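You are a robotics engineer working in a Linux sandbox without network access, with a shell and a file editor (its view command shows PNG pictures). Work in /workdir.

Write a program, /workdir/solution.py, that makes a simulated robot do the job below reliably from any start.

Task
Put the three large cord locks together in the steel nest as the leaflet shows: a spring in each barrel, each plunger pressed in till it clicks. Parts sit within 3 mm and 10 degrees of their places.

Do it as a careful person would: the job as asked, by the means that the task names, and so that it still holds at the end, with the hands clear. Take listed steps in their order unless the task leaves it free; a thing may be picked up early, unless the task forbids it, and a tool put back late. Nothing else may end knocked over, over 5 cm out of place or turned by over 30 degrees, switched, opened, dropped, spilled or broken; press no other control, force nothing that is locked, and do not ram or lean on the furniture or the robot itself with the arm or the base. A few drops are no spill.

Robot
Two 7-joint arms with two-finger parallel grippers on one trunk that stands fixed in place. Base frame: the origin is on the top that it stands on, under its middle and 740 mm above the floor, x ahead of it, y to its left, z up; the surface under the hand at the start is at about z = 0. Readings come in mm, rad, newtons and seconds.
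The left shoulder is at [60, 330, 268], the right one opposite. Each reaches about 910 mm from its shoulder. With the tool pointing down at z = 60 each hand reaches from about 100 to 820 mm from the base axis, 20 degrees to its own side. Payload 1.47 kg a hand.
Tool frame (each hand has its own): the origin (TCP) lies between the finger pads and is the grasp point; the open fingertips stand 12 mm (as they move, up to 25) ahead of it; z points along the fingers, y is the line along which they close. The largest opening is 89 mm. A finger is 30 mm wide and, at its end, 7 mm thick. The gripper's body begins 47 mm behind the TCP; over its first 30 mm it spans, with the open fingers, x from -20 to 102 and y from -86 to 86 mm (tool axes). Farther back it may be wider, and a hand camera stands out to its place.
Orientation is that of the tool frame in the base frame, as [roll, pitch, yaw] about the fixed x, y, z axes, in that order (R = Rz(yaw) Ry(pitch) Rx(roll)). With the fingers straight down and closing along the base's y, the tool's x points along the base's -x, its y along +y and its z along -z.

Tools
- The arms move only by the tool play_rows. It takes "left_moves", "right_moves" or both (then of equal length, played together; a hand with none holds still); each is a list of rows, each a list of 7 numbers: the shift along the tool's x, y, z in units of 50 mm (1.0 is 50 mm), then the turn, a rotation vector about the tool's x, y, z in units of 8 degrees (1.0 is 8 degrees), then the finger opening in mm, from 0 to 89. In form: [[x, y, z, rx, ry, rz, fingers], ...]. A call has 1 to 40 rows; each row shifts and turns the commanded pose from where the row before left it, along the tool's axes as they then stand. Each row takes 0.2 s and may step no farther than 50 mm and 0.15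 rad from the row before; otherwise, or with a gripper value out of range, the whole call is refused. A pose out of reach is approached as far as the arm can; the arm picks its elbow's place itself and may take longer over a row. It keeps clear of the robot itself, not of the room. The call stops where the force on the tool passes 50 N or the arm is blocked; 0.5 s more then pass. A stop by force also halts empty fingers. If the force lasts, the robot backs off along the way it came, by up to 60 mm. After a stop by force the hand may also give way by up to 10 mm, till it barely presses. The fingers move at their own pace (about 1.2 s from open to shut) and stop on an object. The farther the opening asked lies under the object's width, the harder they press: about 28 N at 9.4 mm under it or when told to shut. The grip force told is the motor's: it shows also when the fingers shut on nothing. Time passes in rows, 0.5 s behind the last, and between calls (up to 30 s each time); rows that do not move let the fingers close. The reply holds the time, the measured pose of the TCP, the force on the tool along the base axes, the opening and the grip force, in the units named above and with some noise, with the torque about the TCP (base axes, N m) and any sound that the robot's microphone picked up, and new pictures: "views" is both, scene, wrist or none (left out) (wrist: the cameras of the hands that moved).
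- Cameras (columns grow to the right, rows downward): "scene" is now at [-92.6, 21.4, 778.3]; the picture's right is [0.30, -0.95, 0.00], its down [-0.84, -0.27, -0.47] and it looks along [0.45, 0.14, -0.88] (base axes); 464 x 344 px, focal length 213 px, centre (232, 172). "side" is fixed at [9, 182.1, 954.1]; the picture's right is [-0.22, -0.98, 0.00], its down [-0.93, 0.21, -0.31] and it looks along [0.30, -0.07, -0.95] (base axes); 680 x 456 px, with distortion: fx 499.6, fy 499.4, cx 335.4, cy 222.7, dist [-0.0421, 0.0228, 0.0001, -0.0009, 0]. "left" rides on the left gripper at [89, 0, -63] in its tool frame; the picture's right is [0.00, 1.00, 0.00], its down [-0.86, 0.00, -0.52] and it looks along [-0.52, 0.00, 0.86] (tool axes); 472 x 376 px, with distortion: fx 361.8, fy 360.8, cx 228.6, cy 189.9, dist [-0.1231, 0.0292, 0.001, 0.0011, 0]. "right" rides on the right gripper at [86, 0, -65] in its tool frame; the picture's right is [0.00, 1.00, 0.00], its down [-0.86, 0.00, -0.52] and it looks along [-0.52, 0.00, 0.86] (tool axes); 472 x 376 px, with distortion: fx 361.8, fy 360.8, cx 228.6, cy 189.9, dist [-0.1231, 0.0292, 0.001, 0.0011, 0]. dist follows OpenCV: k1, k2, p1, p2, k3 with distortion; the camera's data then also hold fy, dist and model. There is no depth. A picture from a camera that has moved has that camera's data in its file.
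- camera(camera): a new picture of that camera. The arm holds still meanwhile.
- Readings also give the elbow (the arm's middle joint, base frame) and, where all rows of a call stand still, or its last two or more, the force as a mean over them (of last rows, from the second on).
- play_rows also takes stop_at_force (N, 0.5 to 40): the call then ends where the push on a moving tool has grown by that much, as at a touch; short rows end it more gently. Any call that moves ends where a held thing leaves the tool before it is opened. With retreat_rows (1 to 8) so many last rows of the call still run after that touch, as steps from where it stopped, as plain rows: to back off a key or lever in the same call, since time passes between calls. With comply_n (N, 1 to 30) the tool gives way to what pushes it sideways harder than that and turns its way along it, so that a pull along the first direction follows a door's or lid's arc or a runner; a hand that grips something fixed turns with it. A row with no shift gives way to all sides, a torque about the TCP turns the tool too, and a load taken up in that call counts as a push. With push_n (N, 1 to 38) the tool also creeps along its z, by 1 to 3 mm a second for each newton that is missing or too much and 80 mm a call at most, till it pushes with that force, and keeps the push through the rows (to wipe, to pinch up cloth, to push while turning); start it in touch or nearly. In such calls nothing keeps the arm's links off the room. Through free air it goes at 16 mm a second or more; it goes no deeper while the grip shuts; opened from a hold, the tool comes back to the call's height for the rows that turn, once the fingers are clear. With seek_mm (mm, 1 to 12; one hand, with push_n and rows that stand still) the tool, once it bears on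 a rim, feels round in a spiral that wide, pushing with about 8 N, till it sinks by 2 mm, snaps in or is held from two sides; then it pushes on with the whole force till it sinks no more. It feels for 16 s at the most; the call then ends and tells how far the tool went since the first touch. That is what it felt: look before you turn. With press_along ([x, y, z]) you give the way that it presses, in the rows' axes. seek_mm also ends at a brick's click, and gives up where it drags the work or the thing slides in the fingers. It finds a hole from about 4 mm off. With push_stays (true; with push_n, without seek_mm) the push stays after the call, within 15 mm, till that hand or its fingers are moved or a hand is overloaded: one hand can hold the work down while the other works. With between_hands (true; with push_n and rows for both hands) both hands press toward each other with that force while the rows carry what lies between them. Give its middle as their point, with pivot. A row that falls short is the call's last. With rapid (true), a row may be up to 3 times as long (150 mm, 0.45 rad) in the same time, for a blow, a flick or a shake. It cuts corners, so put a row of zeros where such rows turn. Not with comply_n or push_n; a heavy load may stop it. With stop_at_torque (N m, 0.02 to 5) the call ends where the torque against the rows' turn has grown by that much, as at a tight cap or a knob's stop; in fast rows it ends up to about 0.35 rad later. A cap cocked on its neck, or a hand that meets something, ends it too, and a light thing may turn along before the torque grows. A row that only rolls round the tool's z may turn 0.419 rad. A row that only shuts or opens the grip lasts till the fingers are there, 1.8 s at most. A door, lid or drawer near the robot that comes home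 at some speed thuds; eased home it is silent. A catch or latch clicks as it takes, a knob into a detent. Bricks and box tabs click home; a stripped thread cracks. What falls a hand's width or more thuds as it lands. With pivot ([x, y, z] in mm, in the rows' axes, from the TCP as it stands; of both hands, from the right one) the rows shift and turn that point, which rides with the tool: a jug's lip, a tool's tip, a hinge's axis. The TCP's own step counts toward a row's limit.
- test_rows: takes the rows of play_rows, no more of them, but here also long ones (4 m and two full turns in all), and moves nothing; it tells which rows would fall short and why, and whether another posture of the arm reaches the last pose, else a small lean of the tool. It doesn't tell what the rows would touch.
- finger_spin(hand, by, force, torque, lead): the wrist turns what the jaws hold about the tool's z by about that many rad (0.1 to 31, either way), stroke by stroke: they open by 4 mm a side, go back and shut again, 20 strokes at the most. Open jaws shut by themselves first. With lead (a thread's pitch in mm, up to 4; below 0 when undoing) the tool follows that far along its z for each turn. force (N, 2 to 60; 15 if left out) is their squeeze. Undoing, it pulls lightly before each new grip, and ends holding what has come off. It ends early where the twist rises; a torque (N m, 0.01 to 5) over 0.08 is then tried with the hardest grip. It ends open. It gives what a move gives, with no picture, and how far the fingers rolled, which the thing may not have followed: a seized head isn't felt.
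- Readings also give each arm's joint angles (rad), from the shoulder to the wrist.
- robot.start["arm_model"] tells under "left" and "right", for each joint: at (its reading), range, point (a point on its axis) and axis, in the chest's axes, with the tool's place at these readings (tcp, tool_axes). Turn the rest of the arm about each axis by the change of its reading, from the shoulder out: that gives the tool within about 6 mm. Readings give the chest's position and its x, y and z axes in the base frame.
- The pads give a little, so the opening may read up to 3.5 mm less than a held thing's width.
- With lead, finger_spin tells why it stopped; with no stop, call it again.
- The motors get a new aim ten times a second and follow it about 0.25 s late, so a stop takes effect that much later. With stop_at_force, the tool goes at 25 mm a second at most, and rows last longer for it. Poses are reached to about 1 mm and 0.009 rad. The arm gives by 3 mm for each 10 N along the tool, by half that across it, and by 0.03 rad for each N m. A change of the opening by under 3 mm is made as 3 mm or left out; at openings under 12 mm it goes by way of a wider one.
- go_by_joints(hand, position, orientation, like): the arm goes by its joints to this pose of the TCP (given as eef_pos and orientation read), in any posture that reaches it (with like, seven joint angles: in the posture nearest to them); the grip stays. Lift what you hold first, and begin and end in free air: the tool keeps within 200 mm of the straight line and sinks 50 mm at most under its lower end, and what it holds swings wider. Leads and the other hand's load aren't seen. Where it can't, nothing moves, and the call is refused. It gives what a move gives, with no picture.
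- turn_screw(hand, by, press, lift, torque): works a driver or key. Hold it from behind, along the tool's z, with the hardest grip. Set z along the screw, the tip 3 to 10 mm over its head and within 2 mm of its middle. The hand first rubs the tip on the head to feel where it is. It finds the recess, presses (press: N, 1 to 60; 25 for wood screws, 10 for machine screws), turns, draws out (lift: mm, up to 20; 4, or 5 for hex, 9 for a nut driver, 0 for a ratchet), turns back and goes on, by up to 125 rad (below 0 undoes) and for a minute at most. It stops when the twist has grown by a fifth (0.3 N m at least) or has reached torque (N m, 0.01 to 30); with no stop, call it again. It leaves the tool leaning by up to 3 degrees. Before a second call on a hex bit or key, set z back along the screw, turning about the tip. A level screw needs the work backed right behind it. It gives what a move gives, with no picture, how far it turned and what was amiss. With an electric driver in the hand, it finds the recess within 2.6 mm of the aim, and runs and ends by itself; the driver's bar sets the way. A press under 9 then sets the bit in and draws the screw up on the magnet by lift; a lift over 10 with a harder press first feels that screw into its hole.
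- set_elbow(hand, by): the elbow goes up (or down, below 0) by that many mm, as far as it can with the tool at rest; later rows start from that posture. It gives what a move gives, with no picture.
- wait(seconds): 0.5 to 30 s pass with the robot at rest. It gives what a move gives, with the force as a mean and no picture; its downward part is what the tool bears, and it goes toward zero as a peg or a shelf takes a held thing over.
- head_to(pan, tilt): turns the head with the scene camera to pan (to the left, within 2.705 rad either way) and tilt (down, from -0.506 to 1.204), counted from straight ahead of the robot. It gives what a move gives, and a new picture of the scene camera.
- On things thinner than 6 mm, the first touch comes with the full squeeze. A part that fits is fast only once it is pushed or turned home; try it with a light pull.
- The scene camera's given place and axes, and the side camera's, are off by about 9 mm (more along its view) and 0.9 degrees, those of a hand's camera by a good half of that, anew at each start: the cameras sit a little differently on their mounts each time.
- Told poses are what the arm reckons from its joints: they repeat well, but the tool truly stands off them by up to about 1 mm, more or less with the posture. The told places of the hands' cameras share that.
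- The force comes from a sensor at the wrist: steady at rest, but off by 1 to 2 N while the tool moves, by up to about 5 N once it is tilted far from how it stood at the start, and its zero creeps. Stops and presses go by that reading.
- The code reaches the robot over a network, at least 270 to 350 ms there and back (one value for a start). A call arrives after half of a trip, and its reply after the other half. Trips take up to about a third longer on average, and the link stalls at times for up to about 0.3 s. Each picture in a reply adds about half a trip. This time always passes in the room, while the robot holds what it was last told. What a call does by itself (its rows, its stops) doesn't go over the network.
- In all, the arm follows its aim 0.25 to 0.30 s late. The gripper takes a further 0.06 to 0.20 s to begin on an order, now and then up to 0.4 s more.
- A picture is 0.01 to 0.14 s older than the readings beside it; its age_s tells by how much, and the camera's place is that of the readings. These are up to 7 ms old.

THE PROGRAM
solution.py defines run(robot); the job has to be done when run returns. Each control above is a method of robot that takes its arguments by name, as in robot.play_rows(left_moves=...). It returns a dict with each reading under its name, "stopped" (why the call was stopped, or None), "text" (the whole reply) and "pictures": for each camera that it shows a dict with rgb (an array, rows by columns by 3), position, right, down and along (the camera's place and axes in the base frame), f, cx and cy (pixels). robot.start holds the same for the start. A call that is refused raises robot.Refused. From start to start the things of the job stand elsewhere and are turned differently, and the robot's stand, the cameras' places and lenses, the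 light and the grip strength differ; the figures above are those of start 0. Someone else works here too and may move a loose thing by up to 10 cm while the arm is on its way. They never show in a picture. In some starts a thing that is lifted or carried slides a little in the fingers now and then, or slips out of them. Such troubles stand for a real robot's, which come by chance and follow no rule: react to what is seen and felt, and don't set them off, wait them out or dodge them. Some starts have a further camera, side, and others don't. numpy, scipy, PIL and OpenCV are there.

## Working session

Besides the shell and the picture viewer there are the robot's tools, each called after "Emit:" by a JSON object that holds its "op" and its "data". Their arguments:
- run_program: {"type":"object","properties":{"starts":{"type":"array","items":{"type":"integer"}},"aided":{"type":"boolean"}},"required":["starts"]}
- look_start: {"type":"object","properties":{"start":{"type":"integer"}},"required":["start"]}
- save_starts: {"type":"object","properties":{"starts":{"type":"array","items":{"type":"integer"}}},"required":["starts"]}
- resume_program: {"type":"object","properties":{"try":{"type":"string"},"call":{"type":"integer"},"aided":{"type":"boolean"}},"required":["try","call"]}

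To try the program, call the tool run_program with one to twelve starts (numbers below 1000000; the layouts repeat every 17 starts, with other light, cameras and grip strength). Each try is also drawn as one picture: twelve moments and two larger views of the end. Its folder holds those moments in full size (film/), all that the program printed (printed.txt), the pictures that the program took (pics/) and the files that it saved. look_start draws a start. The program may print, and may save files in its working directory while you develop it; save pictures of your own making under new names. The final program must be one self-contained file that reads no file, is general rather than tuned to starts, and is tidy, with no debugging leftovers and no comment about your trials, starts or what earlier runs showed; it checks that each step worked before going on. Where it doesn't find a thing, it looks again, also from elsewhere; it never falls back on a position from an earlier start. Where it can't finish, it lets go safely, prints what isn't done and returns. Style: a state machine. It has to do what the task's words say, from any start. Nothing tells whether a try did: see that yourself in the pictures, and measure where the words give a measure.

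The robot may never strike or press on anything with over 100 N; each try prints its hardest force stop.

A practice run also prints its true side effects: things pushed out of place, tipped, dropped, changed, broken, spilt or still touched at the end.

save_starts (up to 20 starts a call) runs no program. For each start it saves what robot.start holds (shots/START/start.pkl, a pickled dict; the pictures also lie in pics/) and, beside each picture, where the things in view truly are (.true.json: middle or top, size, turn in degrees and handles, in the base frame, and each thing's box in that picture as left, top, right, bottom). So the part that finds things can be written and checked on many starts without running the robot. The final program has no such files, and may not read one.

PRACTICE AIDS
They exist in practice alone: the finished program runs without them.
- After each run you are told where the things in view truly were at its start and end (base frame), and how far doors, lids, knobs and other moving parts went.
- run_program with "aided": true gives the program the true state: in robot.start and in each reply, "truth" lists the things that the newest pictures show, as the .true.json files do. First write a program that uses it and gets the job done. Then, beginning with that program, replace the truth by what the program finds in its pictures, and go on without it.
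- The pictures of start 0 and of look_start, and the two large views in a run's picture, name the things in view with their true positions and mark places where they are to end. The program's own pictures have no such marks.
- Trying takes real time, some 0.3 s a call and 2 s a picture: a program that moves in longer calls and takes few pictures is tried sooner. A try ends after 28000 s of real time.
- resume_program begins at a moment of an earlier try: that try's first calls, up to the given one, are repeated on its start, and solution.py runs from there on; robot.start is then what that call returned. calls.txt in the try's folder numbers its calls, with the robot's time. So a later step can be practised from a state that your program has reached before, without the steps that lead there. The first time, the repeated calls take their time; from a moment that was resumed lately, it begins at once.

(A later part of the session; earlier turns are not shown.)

```bash
cd /workdir; cat src/00_head.py src/10_geom.py src/20_arm.py src/25_shapes.py
```

```text
"""Assemble three cord locks in the steel nest: barrels, then springs, then plungers pressed till they click.

Lengths are in mm and angles in rad. Poses are 4 x 4 matrices in the robot's base frame unless named otherwise.
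"""
import itertools
import math
from dataclasses import dataclass, replace
from functools import cached_property

import cv2
import numpy as np
from scipy import ndimage
from scipy.spatial.transform import Rotation

SIDES = ("left", "right")
UP = np.array([0.0, 0.0, 1.0])
rad = math.radians


class Setback(Exception):
    """A step did not work; the state machine looks again and retries."""


# ---------------------------------------------------------------- geometry

def axis_turn(angle, i, j):
    m = np.zeros(np.shape(angle) + (3, 3))
    m[..., 3 - i - j, 3 - i - j] = 1
    m[..., i, i] = m[..., j, j] = np.cos(angle)
    m[..., j, i] = np.sin(angle)
    m[..., i, j] = -np.sin(angle)
    return m


def rot_x(angle):
    return axis_turn(angle, 1, 2)


def rot_y(angle):
    return axis_turn(angle, 2, 0)


def rot_z(angle):
    return axis_turn(angle, 0, 1)


def from_rotvec(vector):
    return cv2.Rodrigues(np.asarray(vector, float))[0]


def to_rotvec(matrix):
    return Rotation.from_matrix(matrix).as_rotvec()


def wrap(angle):
    return (angle + np.pi) % (2 * np.pi) - np.pi


def norm(v):
    return np.linalg.norm(v, axis=-1)


def unit(v):
    return v / (norm(v)[..., None] + 1e-12)


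def frame(turn=np.eye(3), place=(0, 0, 0)):
    pose = np.eye(4)
    pose[:3, :3], pose[:3, 3] = turn, place
    return pose


def shift(x=0.0, y=0.0, z=0.0):
    return frame(place=(x, y, z))


def planar(x, y, yaw, z=0.0):
    return frame(rot_z(yaw), (x, y, z))


def twist(six):
    """The pose given by a shift and a rotation vector."""
    return frame(from_rotvec(six[3:6]), six[:3])


def inv(pose):
    return frame(pose[:3, :3].T, -pose[:3, :3].T @ pose[:3, 3])


def apply(pose, points):
    return np.asarray(points, float) @ pose[:3, :3].T + pose[:3, 3]


def yaw_of(pose):
    return math.atan2(pose[1, 0], pose[0, 0])


def gap_between(a, b):
    """Distance and angle from one pose to another."""
    return norm(a[:3, 3] - b[:3, 3]), norm(to_rotvec(a[:3, :3].T @ b[:3, :3]))


def between(a, b, share):
    turn = a[:3, :3] @ from_rotvec(share * to_rotvec(a[:3, :3].T @ b[:3, :3]))
    return frame(turn, a[:3, 3] + share * (b[:3, 3] - a[:3, 3]))


def tool_turn(yaw, pitch=0.0):
    """Fingers down. Yaw is the heading from the camera to the fingers; pitch raises the camera's side."""
    return rot_z(yaw) @ rot_y(pitch) @ np.diag([-1.0, 1.0, -1.0])


def oblong(length, width, z, radius):
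    """A level loop: a rectangle with round corners."""
    t = np.linspace(0, np.pi / 2, 7)
    q = np.stack([length / 2 - radius + radius * np.cos(t), width / 2 - radius + radius * np.sin(t)], 1)
    return np.c_[np.vstack([q, q[::-1] * [-1, 1], -q, q[::-1] * [1, -1]]), np.full(28, float(z))]


def oval(length, width, z, power=2.5):
    """A level loop: an ellipse, squarer for powers above two."""
    t = np.linspace(0, 2 * np.pi, 32, endpoint=False)
    radius = (np.abs(np.cos(t)) ** power + np.abs(np.sin(t)) ** power) ** (-1 / power)
    return np.c_[length / 2 * radius * np.cos(t), width / 2 * radius * np.sin(t), np.full(32, float(z))]


def prism(*loops):
    return np.vstack([oval(*loop) for loop in loops])


def corners(xs, ys, zs):
    return np.array(list(itertools.product(xs, ys, zs)), float)


# ---------------------------------------------------------------- the arms

# Spheres round the right arm's links: link, centre from the link's origin with all joints at zero, radius.
LINK_SPHERES = np.array([
    (0, 0, 15, 0, 56), (1, 0, 80, 0, 56), (1, 0, 80, 70, 52), (1, 0, 50, 130, 52), (1, 0, 0, 170, 50),
    (2, 0, 0, 230, 48), (2, 25, 0, 265, 48), (2, 52, -15, 293, 52), (3, 0, -80, 0, 56), (3, -35, -80, 45, 52),
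    (3, -70, -75, 90, 52), (3, -77, -30, 110, 48), (3, -77, 0, 150, 45), (4, 0, 0, -150, 44), (4, 0, -20, -105, 42),
    (4, 0, -58, -60, 38), (4, 0, -62, 0, 44), (5, 0, 0, 0, 48), (5, -40, 0, 0, 44), (5, -76, 0, 0, 52),
    (5, -76, 0, 60, 44)], float)
# Spheres round the gripper's body and its camera, in the tool frame.
PALM_SPHERES = np.array([
    (0, 0, -150, 42), (0, 14, -112, 41), (0, -14, -112, 41), (0, 28, -78, 30), (0, -28, -78, 30), (0, 0, -78, 30),
    (89, 0, -69, 23), (72, 0, -96, 14), (52, 0, -120, 16)], float)
FULL_OPENING = 89.0


def tip_reach(opening):
    """How far the fingertips stand ahead of the TCP; they swing on 55 mm links."""
    return math.sqrt(55 ** 2 - (opening / 2 - 9) ** 2) - 30.0


def finger_spheres(opening):
    tip, half = tip_reach(opening), opening / 2
    one = [(x, half + 3.5, tip - 3.5 - z, 3.5) for x in (-12.5, -6.25, 0, 6.25, 12.5) for z in (0, 8, 17, 26, 35)]
    one += [(0, half + 6.5, tip - z, 7.8) for z in (14.5, 26, 38)]
    one += [(0, half + 12, tip - 52, 18), (0, half + 27, tip - 68, 19), (0, half / 2 + 36, -68, 21)]
    return np.vstack([one, np.array(one) * [1, -1, 1, 1]])


def finger_solids(opening):
    """The pad, plate and rib of each finger as convex solids in the tool frame."""
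    tip, solids = tip_reach(opening), []
    for width, radius, inner, outer, back in ((29.2, 2.7, 0, 2.05, 1.2), (31.9, 3.85, 2.05, 6.9, 0),
                                              (15.6, 7.8, 6.9, 13.9, 6.8)):
        x, z, _ = oblong(width, 100, 0, radius).T
        z = np.maximum(z + tip - back - 50, tip - 42)
        for side in (1, -1):
            solids.append(np.vstack([np.c_[x, np.full(28, side * (opening / 2 + y)), z] for y in (inner, outer)]))
    return solids


class Arm:
    """Kinematics of one arm: seven joints that turn about z and y in turn."""

    def __init__(self, start, side):
        model = start["arm_model"][side]
        chest, origin = np.array(start["chest axes"]).T, np.array(start["chest position"])
        points = np.vstack([model["point"], model["tcp"]]) @ chest.T + origin
        axes = unit(np.array(model["axis"]) @ chest.T)
        tool = chest @ np.array(model["tool_axes"]).T
        for i in reversed(range(7)):
            back = from_rotvec(-axes[i] * model["at"][i])
            points[i + 1:] = (points[i + 1:] - points[i]) @ back.T + points[i]
            axes[i + 1:] = axes[i + 1:] @ back.T
            tool = back @ tool
        self.sign = np.sign(axes.sum(1))
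        self.limits = np.array(model["range"])
        self.shoulder, self.tool = points[0], np.round(tool)
        self.upper, self.fore, self.hand = ((points[j] - points[i]) * [1, 0, 1] for i, j in ((0, 3), (3, 4), (4, 7)))
        self.sphere_link = LINK_SPHERES[:, 0].astype(int)
        self.sphere_place = LINK_SPHERES[:, 1:4] * [1, self.sign[0], 1]

    def links(self, q):
        """Turn and origin of each link; the last origin is the TCP."""
        turns, turn = [], np.eye(3)
        for i in range(7):
            turn = turn @ (rot_y if i % 2 else rot_z)(q[..., i] * self.sign[i])
            turns.append(turn)
        shoulder = np.broadcast_to(self.shoulder, q.shape[:-1] + (3,))
        elbow = shoulder + turns[2] @ self.upper
        wrist = elbow + turns[3] @ self.fore
        origins = [shoulder, shoulder, shoulder, elbow, wrist, wrist, wrist + turns[5] @ self.hand]
        return np.stack(turns, -3), np.stack(origins, -2)

    def pose(self, q):
        turns, origins = self.links(q)
        return frame(turns[6] @ self.tool, origins[6])

    def spheres(self, q, on_tool):
        """Centres and radii of the link spheres followed by those given in the tool frame."""
        turns, origins = self.links(q)
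        links = origins[..., self.sphere_link, :] + np.einsum(
            "...kij,kj->...ki", turns[..., self.sphere_link, :, :], self.sphere_place)
        tool = origins[..., 6:, :] + on_tool[:, :3] @ np.swapaxes(turns[..., 6, :, :] @ self.tool, -1, -2)
        return np.concatenate([links, tool], -2), np.r_[LINK_SPHERES[:, 4], on_tool[:, 3]]

    def room_to_limits(self, q):
        return np.minimum(q - self.limits[:, 0], self.limits[:, 1] - q)

    def postures(self, pose):
        """The joint angles that reach a pose, one set for each angle of the last joint, and their elbow swivels."""
        q7 = np.tile(np.arange(-2.8, 2.801, 0.02), 2)
        branch = np.repeat([1, -1], len(q7) // 2)
        link6 = pose[:3, :3] @ self.tool.T @ rot_z(-q7)
        reach = pose[:3, 3] - link6 @ self.hand - self.shoulder
        upper, fore = norm(self.upper), norm(self.fore)
        with np.errstate(invalid="ignore", divide="ignore"):
            q4 = np.arccos((norm(reach) ** 2 - upper ** 2 - fore ** 2) / (2 * upper * fore))
            q4 += math.atan2(*self.upper[::2]) - math.atan2(*self.fore[::2])
            along3 = unit(self.upper + rot_y(q4) @ self.fore)
            side3 = np.broadcast_to([0.0, 1.0, 0.0], along3.shape)
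            out3 = np.cross(along3, side3)
            along = unit(reach)
            side = unit(np.cross(UP, along))
            out = np.cross(along, side)
            axis5, axis6 = rot_y(q4)[:, :, 2], link6[:, :, 1]
            a, b = (out * axis6).sum(1), (side * axis6).sum(1)
            c = -(axis5 * along3).sum(1) * (along * axis6).sum(1) / (axis5 * out3).sum(1)
            swivel = wrap(np.arctan2(b, a) + branch * np.arccos(c / np.hypot(a, b)))
        out = np.cos(swivel)[:, None] * out + np.sin(swivel)[:, None] * side
        link3 = np.stack([along, out, np.cross(out, along)], -1) @ np.stack([along3, out3, side3], -2)
        wrist = np.swapaxes(link3 @ rot_y(q4), -1, -2) @ link6
        q = np.stack([np.arctan2(link3[:, 1, 2], link3[:, 0, 2]), np.arccos(np.clip(link3[:, 2, 2], -1, 1)),
                      np.arctan2(link3[:, 2, 1], -link3[:, 2, 0]), q4, np.arctan2(-wrist[:, 0, 1], wrist[:, 1, 1]),
                      np.arctan2(-wrist[:, 2, 0], wrist[:, 2, 2]), q7], 1)
        leaning_back = np.c_[wrap(q[:, 0] + np.pi), -q[:, 1], wrap(q[:, 2] + np.pi), q[:, 3:]]
        q, swivel = np.vstack([q, leaning_back]) * self.sign, np.tile(swivel, 2)
        good = (self.room_to_limits(q) > 0.08).all(1) & (np.abs(swivel) < 1.2)
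        return q[good], swivel[good]

    def awkwardness(self, q, swivel):
        near_limit = np.maximum(0.5 - self.room_to_limits(q), 0) * [1, 1, 1, 0.5, 1, 1, 1]
        stretched = np.maximum(0.95 - q[:, 3], 0)
        wrist_in_line = np.maximum(0.35 - np.abs(q[:, 5]), 0)
        return (1.5 * swivel ** 2 + 0.12 * q[:, 2] ** 2 + 0.1 * q[:, 4] ** 2 + 8 * (near_limit ** 2).sum(1)
                + 8 * stretched ** 2 + 8 * wrist_in_line ** 2 + 0.3 * (q[:, 5] < 0))

    def follow(self, q, goal):
        """The postures on a straight move with the least joint motion, or None if a joint runs out."""
        start = self.pose(q)
        distance, angle = gap_between(start, goal)
        steps, path = max(1, math.ceil(max(distance / 8, angle / 0.1))), [q]
        for step in range(1, steps + 1):
            aim = between(start, goal, step / steps)
            for _ in range(2):
                turns, origins = self.links(q)
                axes = np.array([turns[i, :, 1 if i % 2 else 2] * self.sign[i] for i in range(7)])
                jacobian = np.vstack([np.cross(axes, origins[6] - origins).T / 300, axes.T])
                miss = np.r_[(aim[:3, 3] - origins[6]) / 300, to_rotvec(aim[:3, :3] @ (turns[6] @ self.tool).T)]
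                q = q + jacobian.T @ np.linalg.solve(jacobian @ jacobian.T + 1e-4 * np.eye(6), miss)
            path.append(q)
        path = np.array(path)
        if norm(miss) > 0.01 or self.room_to_limits(path).min() < 0.04 or np.abs(np.diff(path, axis=0)).max() > 0.3:
            return None
        return path


# ---------------------------------------------------------------- the parts and the obstacles

NEST_LENGTH, NEST_WIDTH, NEST_TOP = 169.3, 43.7, 20.0
POCKET_PITCH, POCKET_FLOOR = 42.0, 6.0
RACK_TOP = 18.0
LEAFLET_WIDTH, LEAFLET_HEIGHT, LEAFLET_DEPTH, LEAFLET_LEAN = 420.0, 265.0, 193.0, rad(30)

# Weights on red, green and blue that make a thing brighter than what lies round it.
CUE_STEEL = (-0.5, 0.0, 1.0)
CUE_BLUE = (-0.7, -0.3, 0.6)
CUE_DARK = (-0.5, -0.5, 0.0)
CUE_HOLLOW = (0.0, -0.5, -0.5)


class Box:
    """An obstacle, with the margin to keep from it."""

    def __init__(self, pose, xs, ys, zs, margin):
        self.corners = apply(pose, corners(xs, ys, zs))
        self.pose = frame(pose[:3, :3], self.corners.mean(0))
        self.half, self.margin = np.ptp([xs, ys, zs], axis=1) / 2, margin

    def grown(self, by):
        return apply(self.pose, corners(*np.c_[-self.half - by, self.half + by]))


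def centred(size):
    return -size / 2, size / 2


class Obstacles:
    def __init__(self, boxes, spheres=np.zeros((0, 4))):
        backs = [inv(box.pose) for box in boxes] + [shift(*-sphere[:3]) for sphere in spheres]
        self.backs = np.vstack([back[:3] for back in backs])
        self.halves = np.vstack([[box.half for box in boxes], np.zeros((len(spheres), 3))]).ravel()
        self.margins = np.r_[[box.margin for box in boxes], spheres[:, 3]]

    def room(self, centres, radii):
        """The least gap between a set of spheres and the obstacles, margins taken off."""
        outside = np.maximum(np.abs(centres @ self.backs[:, :3].T + self.backs[:, 3]) - self.halves, 0) ** 2
        gaps = np.sqrt(outside[..., 0::3] + outside[..., 1::3] + outside[..., 2::3]) - self.margins
        return (gaps.min(-1) - radii).min(-1)


class Shape:
    """A kind of part. Its frame has the foot at the origin, z up as assembled and x along the oval's length."""

    def __init__(self, name, solids, cue, bite, station, slopes=(0, 0), openings=()):
        self.name, self.solids, self.cue, self.openings = name, solids, cue, openings
        self.bite = bite          # how far the fingers reach down a standing part
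        self.station = station    # how far from its top a lying part is pinched
        points = np.vstack(solids)
        self.length, self.width, self.height = np.ptp(points, axis=0)
        turns = {"upright": np.eye(3), "inverted": rot_x(np.pi),
                 "flat": rot_y(np.pi / 2 - slopes[0]) @ rot_z(np.pi / 2), "edge": rot_y(np.pi / 2 - slopes[1])}
        self.rests = {}
        for rest, turn in turns.items():
            middle = turn @ UP * self.height / 2
            self.rests[rest] = frame(turn, (-middle[0], -middle[1], -(points @ turn.T)[:, 2].min()))

    def at(self, pose):
        return [apply(pose, solid) for solid in self.solids]

    def box(self, pose, margin=1.0):
        return Box(pose, centred(self.length), centred(self.width), (0, self.height), margin)


def barrel_openings():
    """The mouth, the two slots and the four cord holes: each one's rim and the way it faces."""
    slot = corners([9.75], (-1.5, 1.5), (20, 30))
    x, z, _ = oval(7.3, 7.3, 0, 2).T
    holes = [np.c_[x, 7.32 * (1 - np.abs(x / 9.85) ** 2.5) ** 0.4, z + level] for level in (18, 28)]
    sides = [(slot, np.array([1, 0, 0]))] + [(hole, np.array([0, 1, 0])) for hole in holes]
    return [(oval(12.8, 9.2, 34.9), UP)] + sides + [(rim * [-1, -1, 1], -facing) for rim, facing in sides]


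BARREL = Shape("barrel", [prism((17.1, 12.05, 0), (19.7, 14.65, 1.3), (19.7, 14.65, 35.05), (18, 12.95, 35.9))],
               CUE_BLUE, bite=11.0, station=5.0, openings=barrel_openings())
SPRING = Shape("spring", [prism((7.8, 7.8, 0, 2), (7.8, 7.8, 13.6, 2))], CUE_STEEL, bite=6.0, station=2.5)
PLUNGER = Shape("plunger", [prism((9.3, 6.1, 0), (11.65, 8.45, 1.2), (11.65, 8.45, 22.1)),
                            prism((17.8, 13.6, 22.1), (17.8, 13.6, 29.15), (15.2, 11, 30.45))],
                CUE_BLUE, bite=7.5, station=5.3, slopes=(rad(6.3), rad(8)))
LEAFLET_ORDER = (BARREL, SPRING, PLUNGER)
MOUTH = POCKET_FLOOR + BARREL.height


@dataclass(eq=False)
class Part:
    """A loose part: how it rests and where. A lying part's top points along the x of its spot."""
    shape: Shape
    rest: str
    spot: np.ndarray
    seen_from: float = math.inf

    @property
    def pose(self):
        return self.spot @ self.shape.rests[self.rest]

    @property
    def solids(self):
        return self.shape.at(self.pose)

    @property
    def middle(self):
        return apply(self.pose, UP * self.shape.height / 2)

    @property
    def lying(self):
        return self.rest in ("flat", "edge")

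    def __str__(self):
        return f"{self.shape.name} ({self.rest}) at ({self.spot[0, 3]:.0f}, {self.spot[1, 3]:.0f})"


TRUNK = [Box(np.eye(4), centred(112), centred(112), (0, 60), 5), Box(np.eye(4), (-115, 90), centred(56), (60, 112), 8),
         Box(np.eye(4), (-130, 22), centred(56), (112, 900), 15)]
TABLE = Box(np.eye(4), centred(4000), centred(4000), (-500, 0), 0)
NEST_RIM = oblong(NEST_LENGTH, NEST_WIDTH, NEST_TOP, 3.2)


def leaflet_panels(pose, margin=6.0):
    """The two sides of the folded card; the pose lies on the middle of its front foot."""
    ridge = LEAFLET_HEIGHT * math.tan(LEAFLET_LEAN)
    back_lean = math.atan2(LEAFLET_DEPTH - ridge, LEAFLET_HEIGHT)
    return [Box(pose @ frame(rot_x(-lean), (0, foot, 0)), centred(LEAFLET_WIDTH), (0, 1),
                (0, LEAFLET_HEIGHT / math.cos(lean)), margin)
            for foot, lean in ((0, LEAFLET_LEAN), (LEAFLET_DEPTH, -back_lean))]
```

```bash
cd /workdir; cat src/30_view.py src/40_find.py
```

```text
# ---------------------------------------------------------------- pictures and outline fitting

class View:
    """One picture with its lens. `told` is the camera's given pose and `pose` the corrected one."""

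    def __init__(self, picture, hand=None):
        self.rgb = np.asarray(picture["rgb"], np.float32)
        axes = np.array([picture["right"], picture["down"], picture["along"]], float).T
        self.told = frame(Rotation.from_matrix(axes).as_matrix(), picture["position"])
        self.focal = np.array([picture["f"], picture.get("fy", picture["f"])], float)
        self.centre = np.array([picture["cx"], picture["cy"]], float)
        self.distortion = np.array(picture.get("dist", np.zeros(5)), float)
        self.size = np.array(self.rgb.shape[1::-1])
        self.hand = hand
        self.opening = hand.opening if hand else None
        self.robot_solids, self.load_solids = [], []

    @property
    def pose(self):
        return self.told @ self.hand.correction if self.hand else self.told

    @property
    def tool(self):
        return self.told @ inv(self.hand.mount)

    def pixels(self, seen):
        """Pixels of points given in the camera's frame."""
        x, y = seen[..., 0] / seen[..., 2], seen[..., 1] / seen[..., 2]
        k1, k2, p1, p2, k3 = self.distortion
        r = x * x + y * y
        gain = 1 + r * (k1 + r * (k2 + r * k3))
        bent = [x * gain + 2 * p1 * x * y + p2 * (r + 2 * x * x), y * gain + p1 * (r + 2 * y * y) + 2 * p2 * x * y]
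        return np.stack(bent, -1) * self.focal + self.centre

    def project(self, points):
        """Pixels of points in the base frame; those far out of view land at (-100, -100)."""
        seen = apply(inv(self.pose), points)
        ahead = seen[..., 2:] > np.maximum(norm(seen[..., :2])[..., None] / 1.8, 5)
        return np.where(ahead, self.pixels(np.where(ahead, seen, 1.0)), -100.0)

    def shows(self, points, border=5):
        uv = self.project(points)
        return ((uv > border) & (uv < self.size - 1 - border)).all(-1)

    def on_level(self, uv, z):
        """Where the rays through these pixels meet the level z."""
        uv = np.asarray(uv, float)
        ray = np.concatenate([(uv - self.centre) / self.focal, np.ones_like(uv[..., :1])], -1)
        for _ in range(8):
            ray[..., :2] += (uv - self.pixels(ray)) / self.focal
        ray, eye = ray @ self.pose[:3, :3].T, self.pose[:3, 3]
        return eye + ray * (z - eye[2]) / np.minimum(ray[..., 2:], -0.02)

    def sample(self, image, points, outside=0.0):
        uv = self.project(points).astype(np.float32)
        flat = uv if uv.ndim == 3 else uv.reshape(1, -1, 2)
        values = cv2.remap(image.astype(np.float32), flat, None, cv2.INTER_LINEAR, borderValue=outside)
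        return values.reshape(uv.shape[:-1] + image.shape[2:])

    def mask(self, solids, grow=0):
        """The pixels that convex solids in the base frame cover."""
        mask = np.zeros(self.rgb.shape[:2], np.uint8)
        for solid in solids:
            seen = apply(inv(self.pose), solid)
            if seen[:, 2].max() < 10:
                continue
            seen[:, 2] = np.maximum(seen[:, 2], 10)
            polygon = hull_of(seen)[1] / HULL_SCALE
            t = np.linspace(0, 1, 12, endpoint=False)[:, None]
            rim = (polygon[:, None] * (1 - t) + np.roll(polygon, -1, 0)[:, None] * t).reshape(-1, 2)
            rim = rim / np.maximum(norm(rim)[:, None] / 1.8, 1)
            cv2.fillPoly(mask, [np.round(self.pixels(np.c_[rim, np.ones(len(rim))]) * 8).astype(np.int32)], 1, shift=3)
        if grow:
            mask = cv2.dilate(mask, cv2.getStructuringElement(cv2.MORPH_ELLIPSE, (2 * grow + 1,) * 2))
        return mask > 0

    def finger_solids(self):
        """What of its own gripper a hand's camera sees, in the base frame."""
        if not self.hand:
            return []
        half, tip = self.opening / 2, tip_reach(self.opening)
        roots = [corners((-17, 19), (s * half, s * (half + 45)), (tip - 38, tip - 60)) for s in (1, -1)]
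        return [apply(self.tool, solid) for solid in finger_solids(self.opening) + roots]

    @cached_property
    def tones(self):
        """Logs of blue over green, red over green and green, each less that of the table's wood."""
        r, g, b = np.log(cv2.GaussianBlur(self.rgb, (0, 0), 0.7) + 8).transpose(2, 0, 1)
        tones = np.dstack([b - g, r - g, g])
        wood = (b - g < -0.45) & (r - g > 0)
        return tones - (np.median(tones[wood], 0) if wood.mean() > 0.02 else np.float32([-0.7, 0.17, 5.0]))


HULL_SCALE = 360.0


def hull_of(seen):
    """Indices and undistorted picture places of the corners of a solid's outline."""
    flat = (seen[:, :2] / seen[:, 2:] * HULL_SCALE).astype(np.float32)
    order = cv2.convexHull(flat, returnPoints=False).ravel()
    return order, flat[order]


def depth_inside(polygon, points):
    edge = unit(np.roll(polygon, -1, 0) - polygon)
    return ((points[:, None] - polygon) * edge[:, ::-1] * [-1, 1]).sum(2).min(1)


def outline(view, solids, blockers):
    """Marks along the visible outline of convex solids: two corner indices, the share between, pixel and normal."""
    hulls = [hull_of(solid) for solid in solids]
    covers = [hull_of(solid)[1] for solid in blockers if solid[:, 2].min() > 5]
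    marks, first = [], 0
    for k, (order, polygon) in enumerate(hulls):
        run = np.r_[0, np.cumsum(norm(np.roll(polygon, -1, 0) - polygon))]
        count = int(np.clip(run[-1] / 2.5, 12, 400))
        at = (np.arange(count) + 0.5) * run[-1] / count
        edge = np.searchsorted(run, at) - 1
        i, j = order[edge], order[(edge + 1) % len(order)]
        a, b = solids[k][i], solids[k][j]
        share = (at - run[edge]) / (run[edge + 1] - run[edge])
        share = (share * a[:, 2] / (share * a[:, 2] + (1 - share) * b[:, 2]))[:, None]
        seen = a + share * (b - a)
        flat, uv = seen[:, :2] / seen[:, 2:] * HULL_SCALE, view.pixels(seen)
        normal = unit(view.pixels(seen + 0.01 * (b - a)) - uv)[:, ::-1] * [1, -1]
        keep = ((uv > 4) & (uv < view.size - 5)).all(1) & (norm(flat) < 1.2 * HULL_SCALE)
        for other, (_, polygon) in enumerate(hulls):
            if other != k:
                keep &= depth_inside(polygon, flat) < -1.5
        for polygon in covers:
            keep &= depth_inside(polygon, flat) < -3
        marks.append([v[keep] for v in (i + first, j + first, share, uv, normal)])
        first += len(solids[k])
    return [np.concatenate(v) for v in zip(*marks)]


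def find_edges(cue, uv, normal, reach):
    """For each mark, how far out along its normal the cue drops, and by how much."""
    t = np.arange(-reach - 2.0, reach + 2.01, 0.5)
    line, side = uv[:, None] + t[:, None] * normal[:, None], (normal[:, ::-1] * [1, -1])[:, None]
    profile = np.mean([cv2.remap(cue, (line + s * side).astype(np.float32), None, cv2.INTER_CUBIC,
                                 borderMode=cv2.BORDER_REPLICATE) for s in (-1, 0, 1)], 0)
    drop, t = (profile[:, :-4] + profile[:, 1:-3] - profile[:, 3:-1] - profile[:, 4:]) / 2, t[2:-2]
    inner = drop[:, 1:-1]
    peaks = inner * ((inner >= drop[:, :-2]) & (inner >= drop[:, 2:]) & (inner > 0))
    best, rows = np.argmax(peaks * np.exp(-(t[1:-1] / reach) ** 2), 1), np.arange(len(uv))
    before, peak, after = (drop[rows, best + k] for k in range(3))
    fine = np.clip(0.5 * (after - before) / np.maximum(2 * peak - before - after, 1e-6), -1, 1)
    return t[best + 1] + 0.5 * fine, peaks[rows, best]


class Sight:
    """An outline to look for: `solids` and `blockers` map the fit's parameters to solids in the camera's frame."""

    def __init__(self, view, cue, solids, blockers=lambda x: (), weight=1.0, contrast=8.0):
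        self.view, self.solids, self.blockers = view, solids, blockers
        self.cue, self.weight, self.contrast = view.rgb @ np.float32(cue), weight, contrast
        self.marks = self.hits = 0

    @property
    def match(self):
        return self.hits / max(self.marks, 1)


def fit(sights, guess, spread, reaches):
    """The parameters that lay the outlines on the pictures' edges, with `spread` as the guess's uncertainty."""
    guess, spread = np.array(guess, float), np.array(spread, float)
    x, nudges = guess.copy(), np.diag(np.minimum(spread / 100, 1e-3))
    for reach in reaches:
        found = []
        for sight in sights:
            i, j, share, uv, normal = outline(sight.view, sight.solids(x), sight.blockers(x))
            sight.marks, sight.hits = len(uv), 0
            if len(uv):
                offset, drop = find_edges(sight.cue, uv, normal, reach)
                trust = sight.weight * np.clip(drop / sight.contrast - 0.5, 0, 1)
                sight.hits = int(((np.abs(offset) < 1) & (trust > 0)).sum())
                found.append((sight, i, j, share, uv + offset[:, None] * normal, normal, trust))
        if not found:
            break

        def misses(x):
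            each = []
            for sight, i, j, share, uv, normal, _ in found:
                v = np.vstack(sight.solids(x))
                each.append(((sight.view.pixels(v[i] + share * (v[j] - v[i])) - uv) * normal).sum(1))
            return np.concatenate(each)

        miss, trust = misses(x), np.concatenate([f[-1] for f in found])
        jacobian = np.stack([(misses(x + nudge) - miss) / nudge.sum() for nudge in nudges], 1)
        step = np.zeros(len(x))
        for scale in np.geomspace(reach, max(0.6, reach / 5), 6):
            weight = trust / (1 + ((miss + jacobian @ step) / scale) ** 2) ** 2
            step = -np.linalg.solve(jacobian.T @ (weight[:, None] * jacobian) + np.diag(spread ** -2),
                                    jacobian.T @ (weight * miss) + (x - guess) / spread ** 2)
        x = x + step
    return x


# ---------------------------------------------------------------- finding things

CLOSE_LOOK = 260.0    # from this near, a part's openings show


def ramp(values, middle, width):
    return np.clip((values - middle) / width, -1, 1)


def grid(origin, reach, step, z):
    """Points on a level square round a pose: rows run along its y and columns along its x."""
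    x, y = np.meshgrid(*[np.arange(-reach, reach + 0.1, step)] * 2)
    return apply(origin, np.dstack([x, y, np.full_like(x, z)]))


def greyness(view):
    """+1 for steel or paper, -1 for wood and 0 where the robot hides the table."""
    grey = ramp(view.tones[..., 0] - 1.5 * view.tones[..., 1], 0.5, 0.3)
    return grey * ~view.mask(view.robot_solids + view.finger_solids(), 3 if view.hand else 1)


def find_oblong(views, origin, reach, step, z, inner, outer, yaws):
    """The best places for a grey oblong (x and y ranges) that has wood round it as far as `outer`, with scores."""
    points = grid(origin, reach, step, z)
    layers = np.array([view.sample(greyness(view), points) for view in views])
    plan = (layers.sum(0) / np.maximum((layers != 0).sum(0), 1)).astype(np.float32)
    best, best_yaw = np.full(plan.shape, -1.0), np.zeros(plan.shape)
    for yaw in yaws:
        x, y, _ = np.moveaxis(grid(planar(0, 0, -yaw), step * math.ceil(np.abs(outer).max() / step + 4), step, 0), 2, 0)
        inside, near = ((x > xs[0]) & (x < xs[1]) & (y > ys[0]) & (y < ys[1]) for xs, ys in (inner, outer))
        ring = near & ~inside
        score = cv2.filter2D(plan, -1, (inside / inside.sum() - ring / ring.sum()) / 2, borderType=cv2.BORDER_CONSTANT)
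        best_yaw[score > best] = yaw
        best = np.maximum(best, score)
    found = []
    for _ in range(3):
        cell = np.unravel_index(best.argmax(), best.shape)
        found.append((best[cell], planar(*points[cell][:2], yaw_of(origin) + best_yaw[cell])))
        best[norm(points - points[cell]) < 80] = -1
    return found


def find_nest(views, origin, reach, step):
    """Likely poses of the nest, each with its y pointing away from the robot."""
    inner, outer = ((centred(NEST_LENGTH + more), centred(NEST_WIDTH + more)) for more in (0, 36))
    found = find_oblong(views, origin, reach, step, NEST_TOP, inner, outer, np.radians(np.arange(0, 180, 4)))
    return [(score, pose if pose[:3, 1] @ pose[:3, 3] > 0 else pose @ planar(0, 0, np.pi)) for score, pose in found]


def table_extent(views, nest):
    """How far the wood is seen to reach from the nest: to the left, to the right and to the back."""
    step, reach = 10, 1100
    points = grid(nest, reach, step, 0)
    wood, other = (np.sum([sign * view.sample(greyness(view), points) > 0.6 for view in views], 0) for sign in (-1, 1))
    _, labels, stats, _ = cv2.connectedComponentsWithStats(
        cv2.morphologyEx((wood > other).astype(np.uint8), cv2.MORPH_OPEN, np.ones((3, 3), np.uint8)))
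    middle = reach // step
    table = np.isin(labels, [k for k in np.unique(labels[middle - 35:middle + 35, middle - 45:middle + 45]) if k])
    columns, rows = (np.nonzero(table.sum(axis) >= 6)[0] * step - reach for axis in (0, 1))
    return columns.min(), columns.max(), rows.max()


def fit_leaflet(views, nest):
    """The pose of the leaflet's front foot behind the nest, or None."""
    inner, outer = (centred(LEAFLET_WIDTH), (0, 20)), (centred(LEAFLET_WIDTH + 120), (-20, 20))
    score, rough = find_oblong(views, nest @ shift(y=170), 450, 3, 0, inner, outer, np.radians(np.arange(-30, 31, 2)))[0]
    panel = corners(centred(LEAFLET_WIDTH), [0], [0, 150]) @ rot_x(-LEAFLET_LEAN).T
    sights = [Sight(view, CUE_STEEL, lambda x, view=view: [apply(inv(view.pose) @ rough @ planar(*x), panel)],
                    lambda x, view=view: [apply(inv(view.pose), solid) for solid in view.finger_solids()])
              for view in views]
    fine = fit(sights, np.zeros(3), (15, 5, 0.04), (12, 8, 4, 2))
    return rough @ planar(*fine) if score > 0.45 else None


def part_sights(view, shape, pose, parameters, blockers):
    """A part's outline and then those of its openings that face the camera; `pose` maps parameters to its pose."""
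    to_camera = inv(view.pose)
    hidden = [apply(to_camera, solid) for solid in blockers]
    sights = [Sight(view, shape.cue, lambda x: shape.at(to_camera @ pose(x)), lambda x: hidden)]
    eye = apply(inv(pose(np.zeros(parameters))), view.pose[:3, 3])
    rims = [rim for rim, facing in shape.openings if unit(eye - rim.mean(0)) @ facing > 0.3]
    if rims and norm(eye) < CLOSE_LOOK:
        sights.append(Sight(view, CUE_HOLLOW, lambda x: [apply(to_camera @ pose(x), rim) for rim in rims],
                            lambda x: hidden, weight=2.0, contrast=6.0))
    return sights


def settle(view, part, blockers):
    """Lay a resting part's outlines on the picture's edges; gives the part and how much of each was found."""
    rest = part.shape.rests[part.rest]
    sights = part_sights(view, part.shape, lambda x: part.spot @ planar(*x) @ rest, 3, blockers)
    distance = norm(view.pose[:3, 3] - part.middle)
    wide = 1.5 + 400 / distance
    x = fit(sights, np.zeros(3), (3, 3, 0.3), (wide, 0.7 * wide, 2, 1.5))
    return replace(part, spot=part.spot @ planar(*x), seen_from=distance), [sight.match for sight in sights]


def right_way_round(view, barrel, blockers):
    """A barrel's outline is the same from both ends; its openings tell which end is the mouth."""
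    if barrel.lying:
        other = replace(barrel, spot=barrel.spot @ planar(0, 0, np.pi))
    else:
        other = replace(barrel, rest="inverted")
    (first, found), (second, rival) = settle(view, barrel, blockers), settle(view, other, blockers)
    return second if sum(rival[1:]) > sum(found[1:]) + 0.15 * (not barrel.lying) else first


def guesses(shapes, close):
    """The ways that such parts may rest, with weights for the usual ones. Rare ones count only from close by."""
    weights = {BARREL: {"upright": 1.0, "flat": 0.95, "edge": 0.95}, SPRING: {"upright": 1.0, "flat": 0.93},
               PLUNGER: {"flat": 1.0, "edge": 0.95, "inverted": 0.88, "upright": 0.85}}
    for shape in shapes:
        for rest, weight in weights[shape].items():
            if weight < 0.9 and not close:
                continue
            span = 360 if shape is PLUNGER and rest in ("flat", "edge") else 180
            for yaw in range(0, 1 if (shape, rest) == (SPRING, "upright") else span, 15):
                yield shape, rest, rad(yaw), weight


def identify(view, evidence, blob, shapes, blockers):
    """The resting part that best explains a blob. Evidence is +1 on parts, -1 on bare table and 0 where hidden."""
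    rows, columns = np.nonzero(blob)
    centre, slack = np.array([columns.mean(), rows.mean()]), 4 + int(0.3 * max(np.ptp(rows), np.ptp(columns)))
    pad = 200 + slack
    padded = np.pad(evidence * ((evidence < 0) | blob), pad).astype(np.float32)
    best = {}
    for shape, rest, yaw, weight in guesses(shapes, norm(view.on_level(centre, 7) - view.pose[:3, 3]) < CLOSE_LOOK):
        level = Part(shape, rest, np.eye(4)).middle[2]
        part = Part(shape, rest, planar(*view.on_level(centre, level)[:2], yaw))
        mask = view.mask(part.solids).astype(np.uint8)
        x, y, w, h = cv2.boundingRect(mask)
        if w:
            window = padded[y + 200:y + h + pad + slack, x + 200:x + w + pad + slack]
            scores = cv2.matchTemplate(window, mask[y:y + h, x:x + w].astype(np.float32), cv2.TM_CCORR)
            _, score, _, offset = cv2.minMaxLoc(scores)
            if score * weight > best.get((shape, rest), (0,))[0]:
                spot = planar(*view.on_level(centre + offset - slack, level)[:2], yaw)
                best[shape, rest] = score * weight, weight, replace(part, spot=spot)
    top, results = max((score for score, _, _ in best.values()), default=0), []
    for score, weight, part in best.values():
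        if score > 0.8 * top:
            part, (match, *_) = settle(view, part, blockers)
            cover = padded[pad:-pad, pad:-pad][view.mask(part.solids)]
            hits, misses = cover.clip(0, 1).sum(), -cover.clip(-1, 0).sum()
            results.append((weight * (hits / (evidence[blob].sum() + misses) + 0.3 * match),
                            hits / max(hits + misses, 1), (hits + misses) / max(len(cover), 1), part))
    _, filled, visible, part = max(results, key=lambda result: result[0], default=(0, 0, 0, None))
    if part and part.shape is BARREL and part.seen_from < CLOSE_LOOK:
        part = right_way_round(view, part, blockers)
    return filled, visible, part
```

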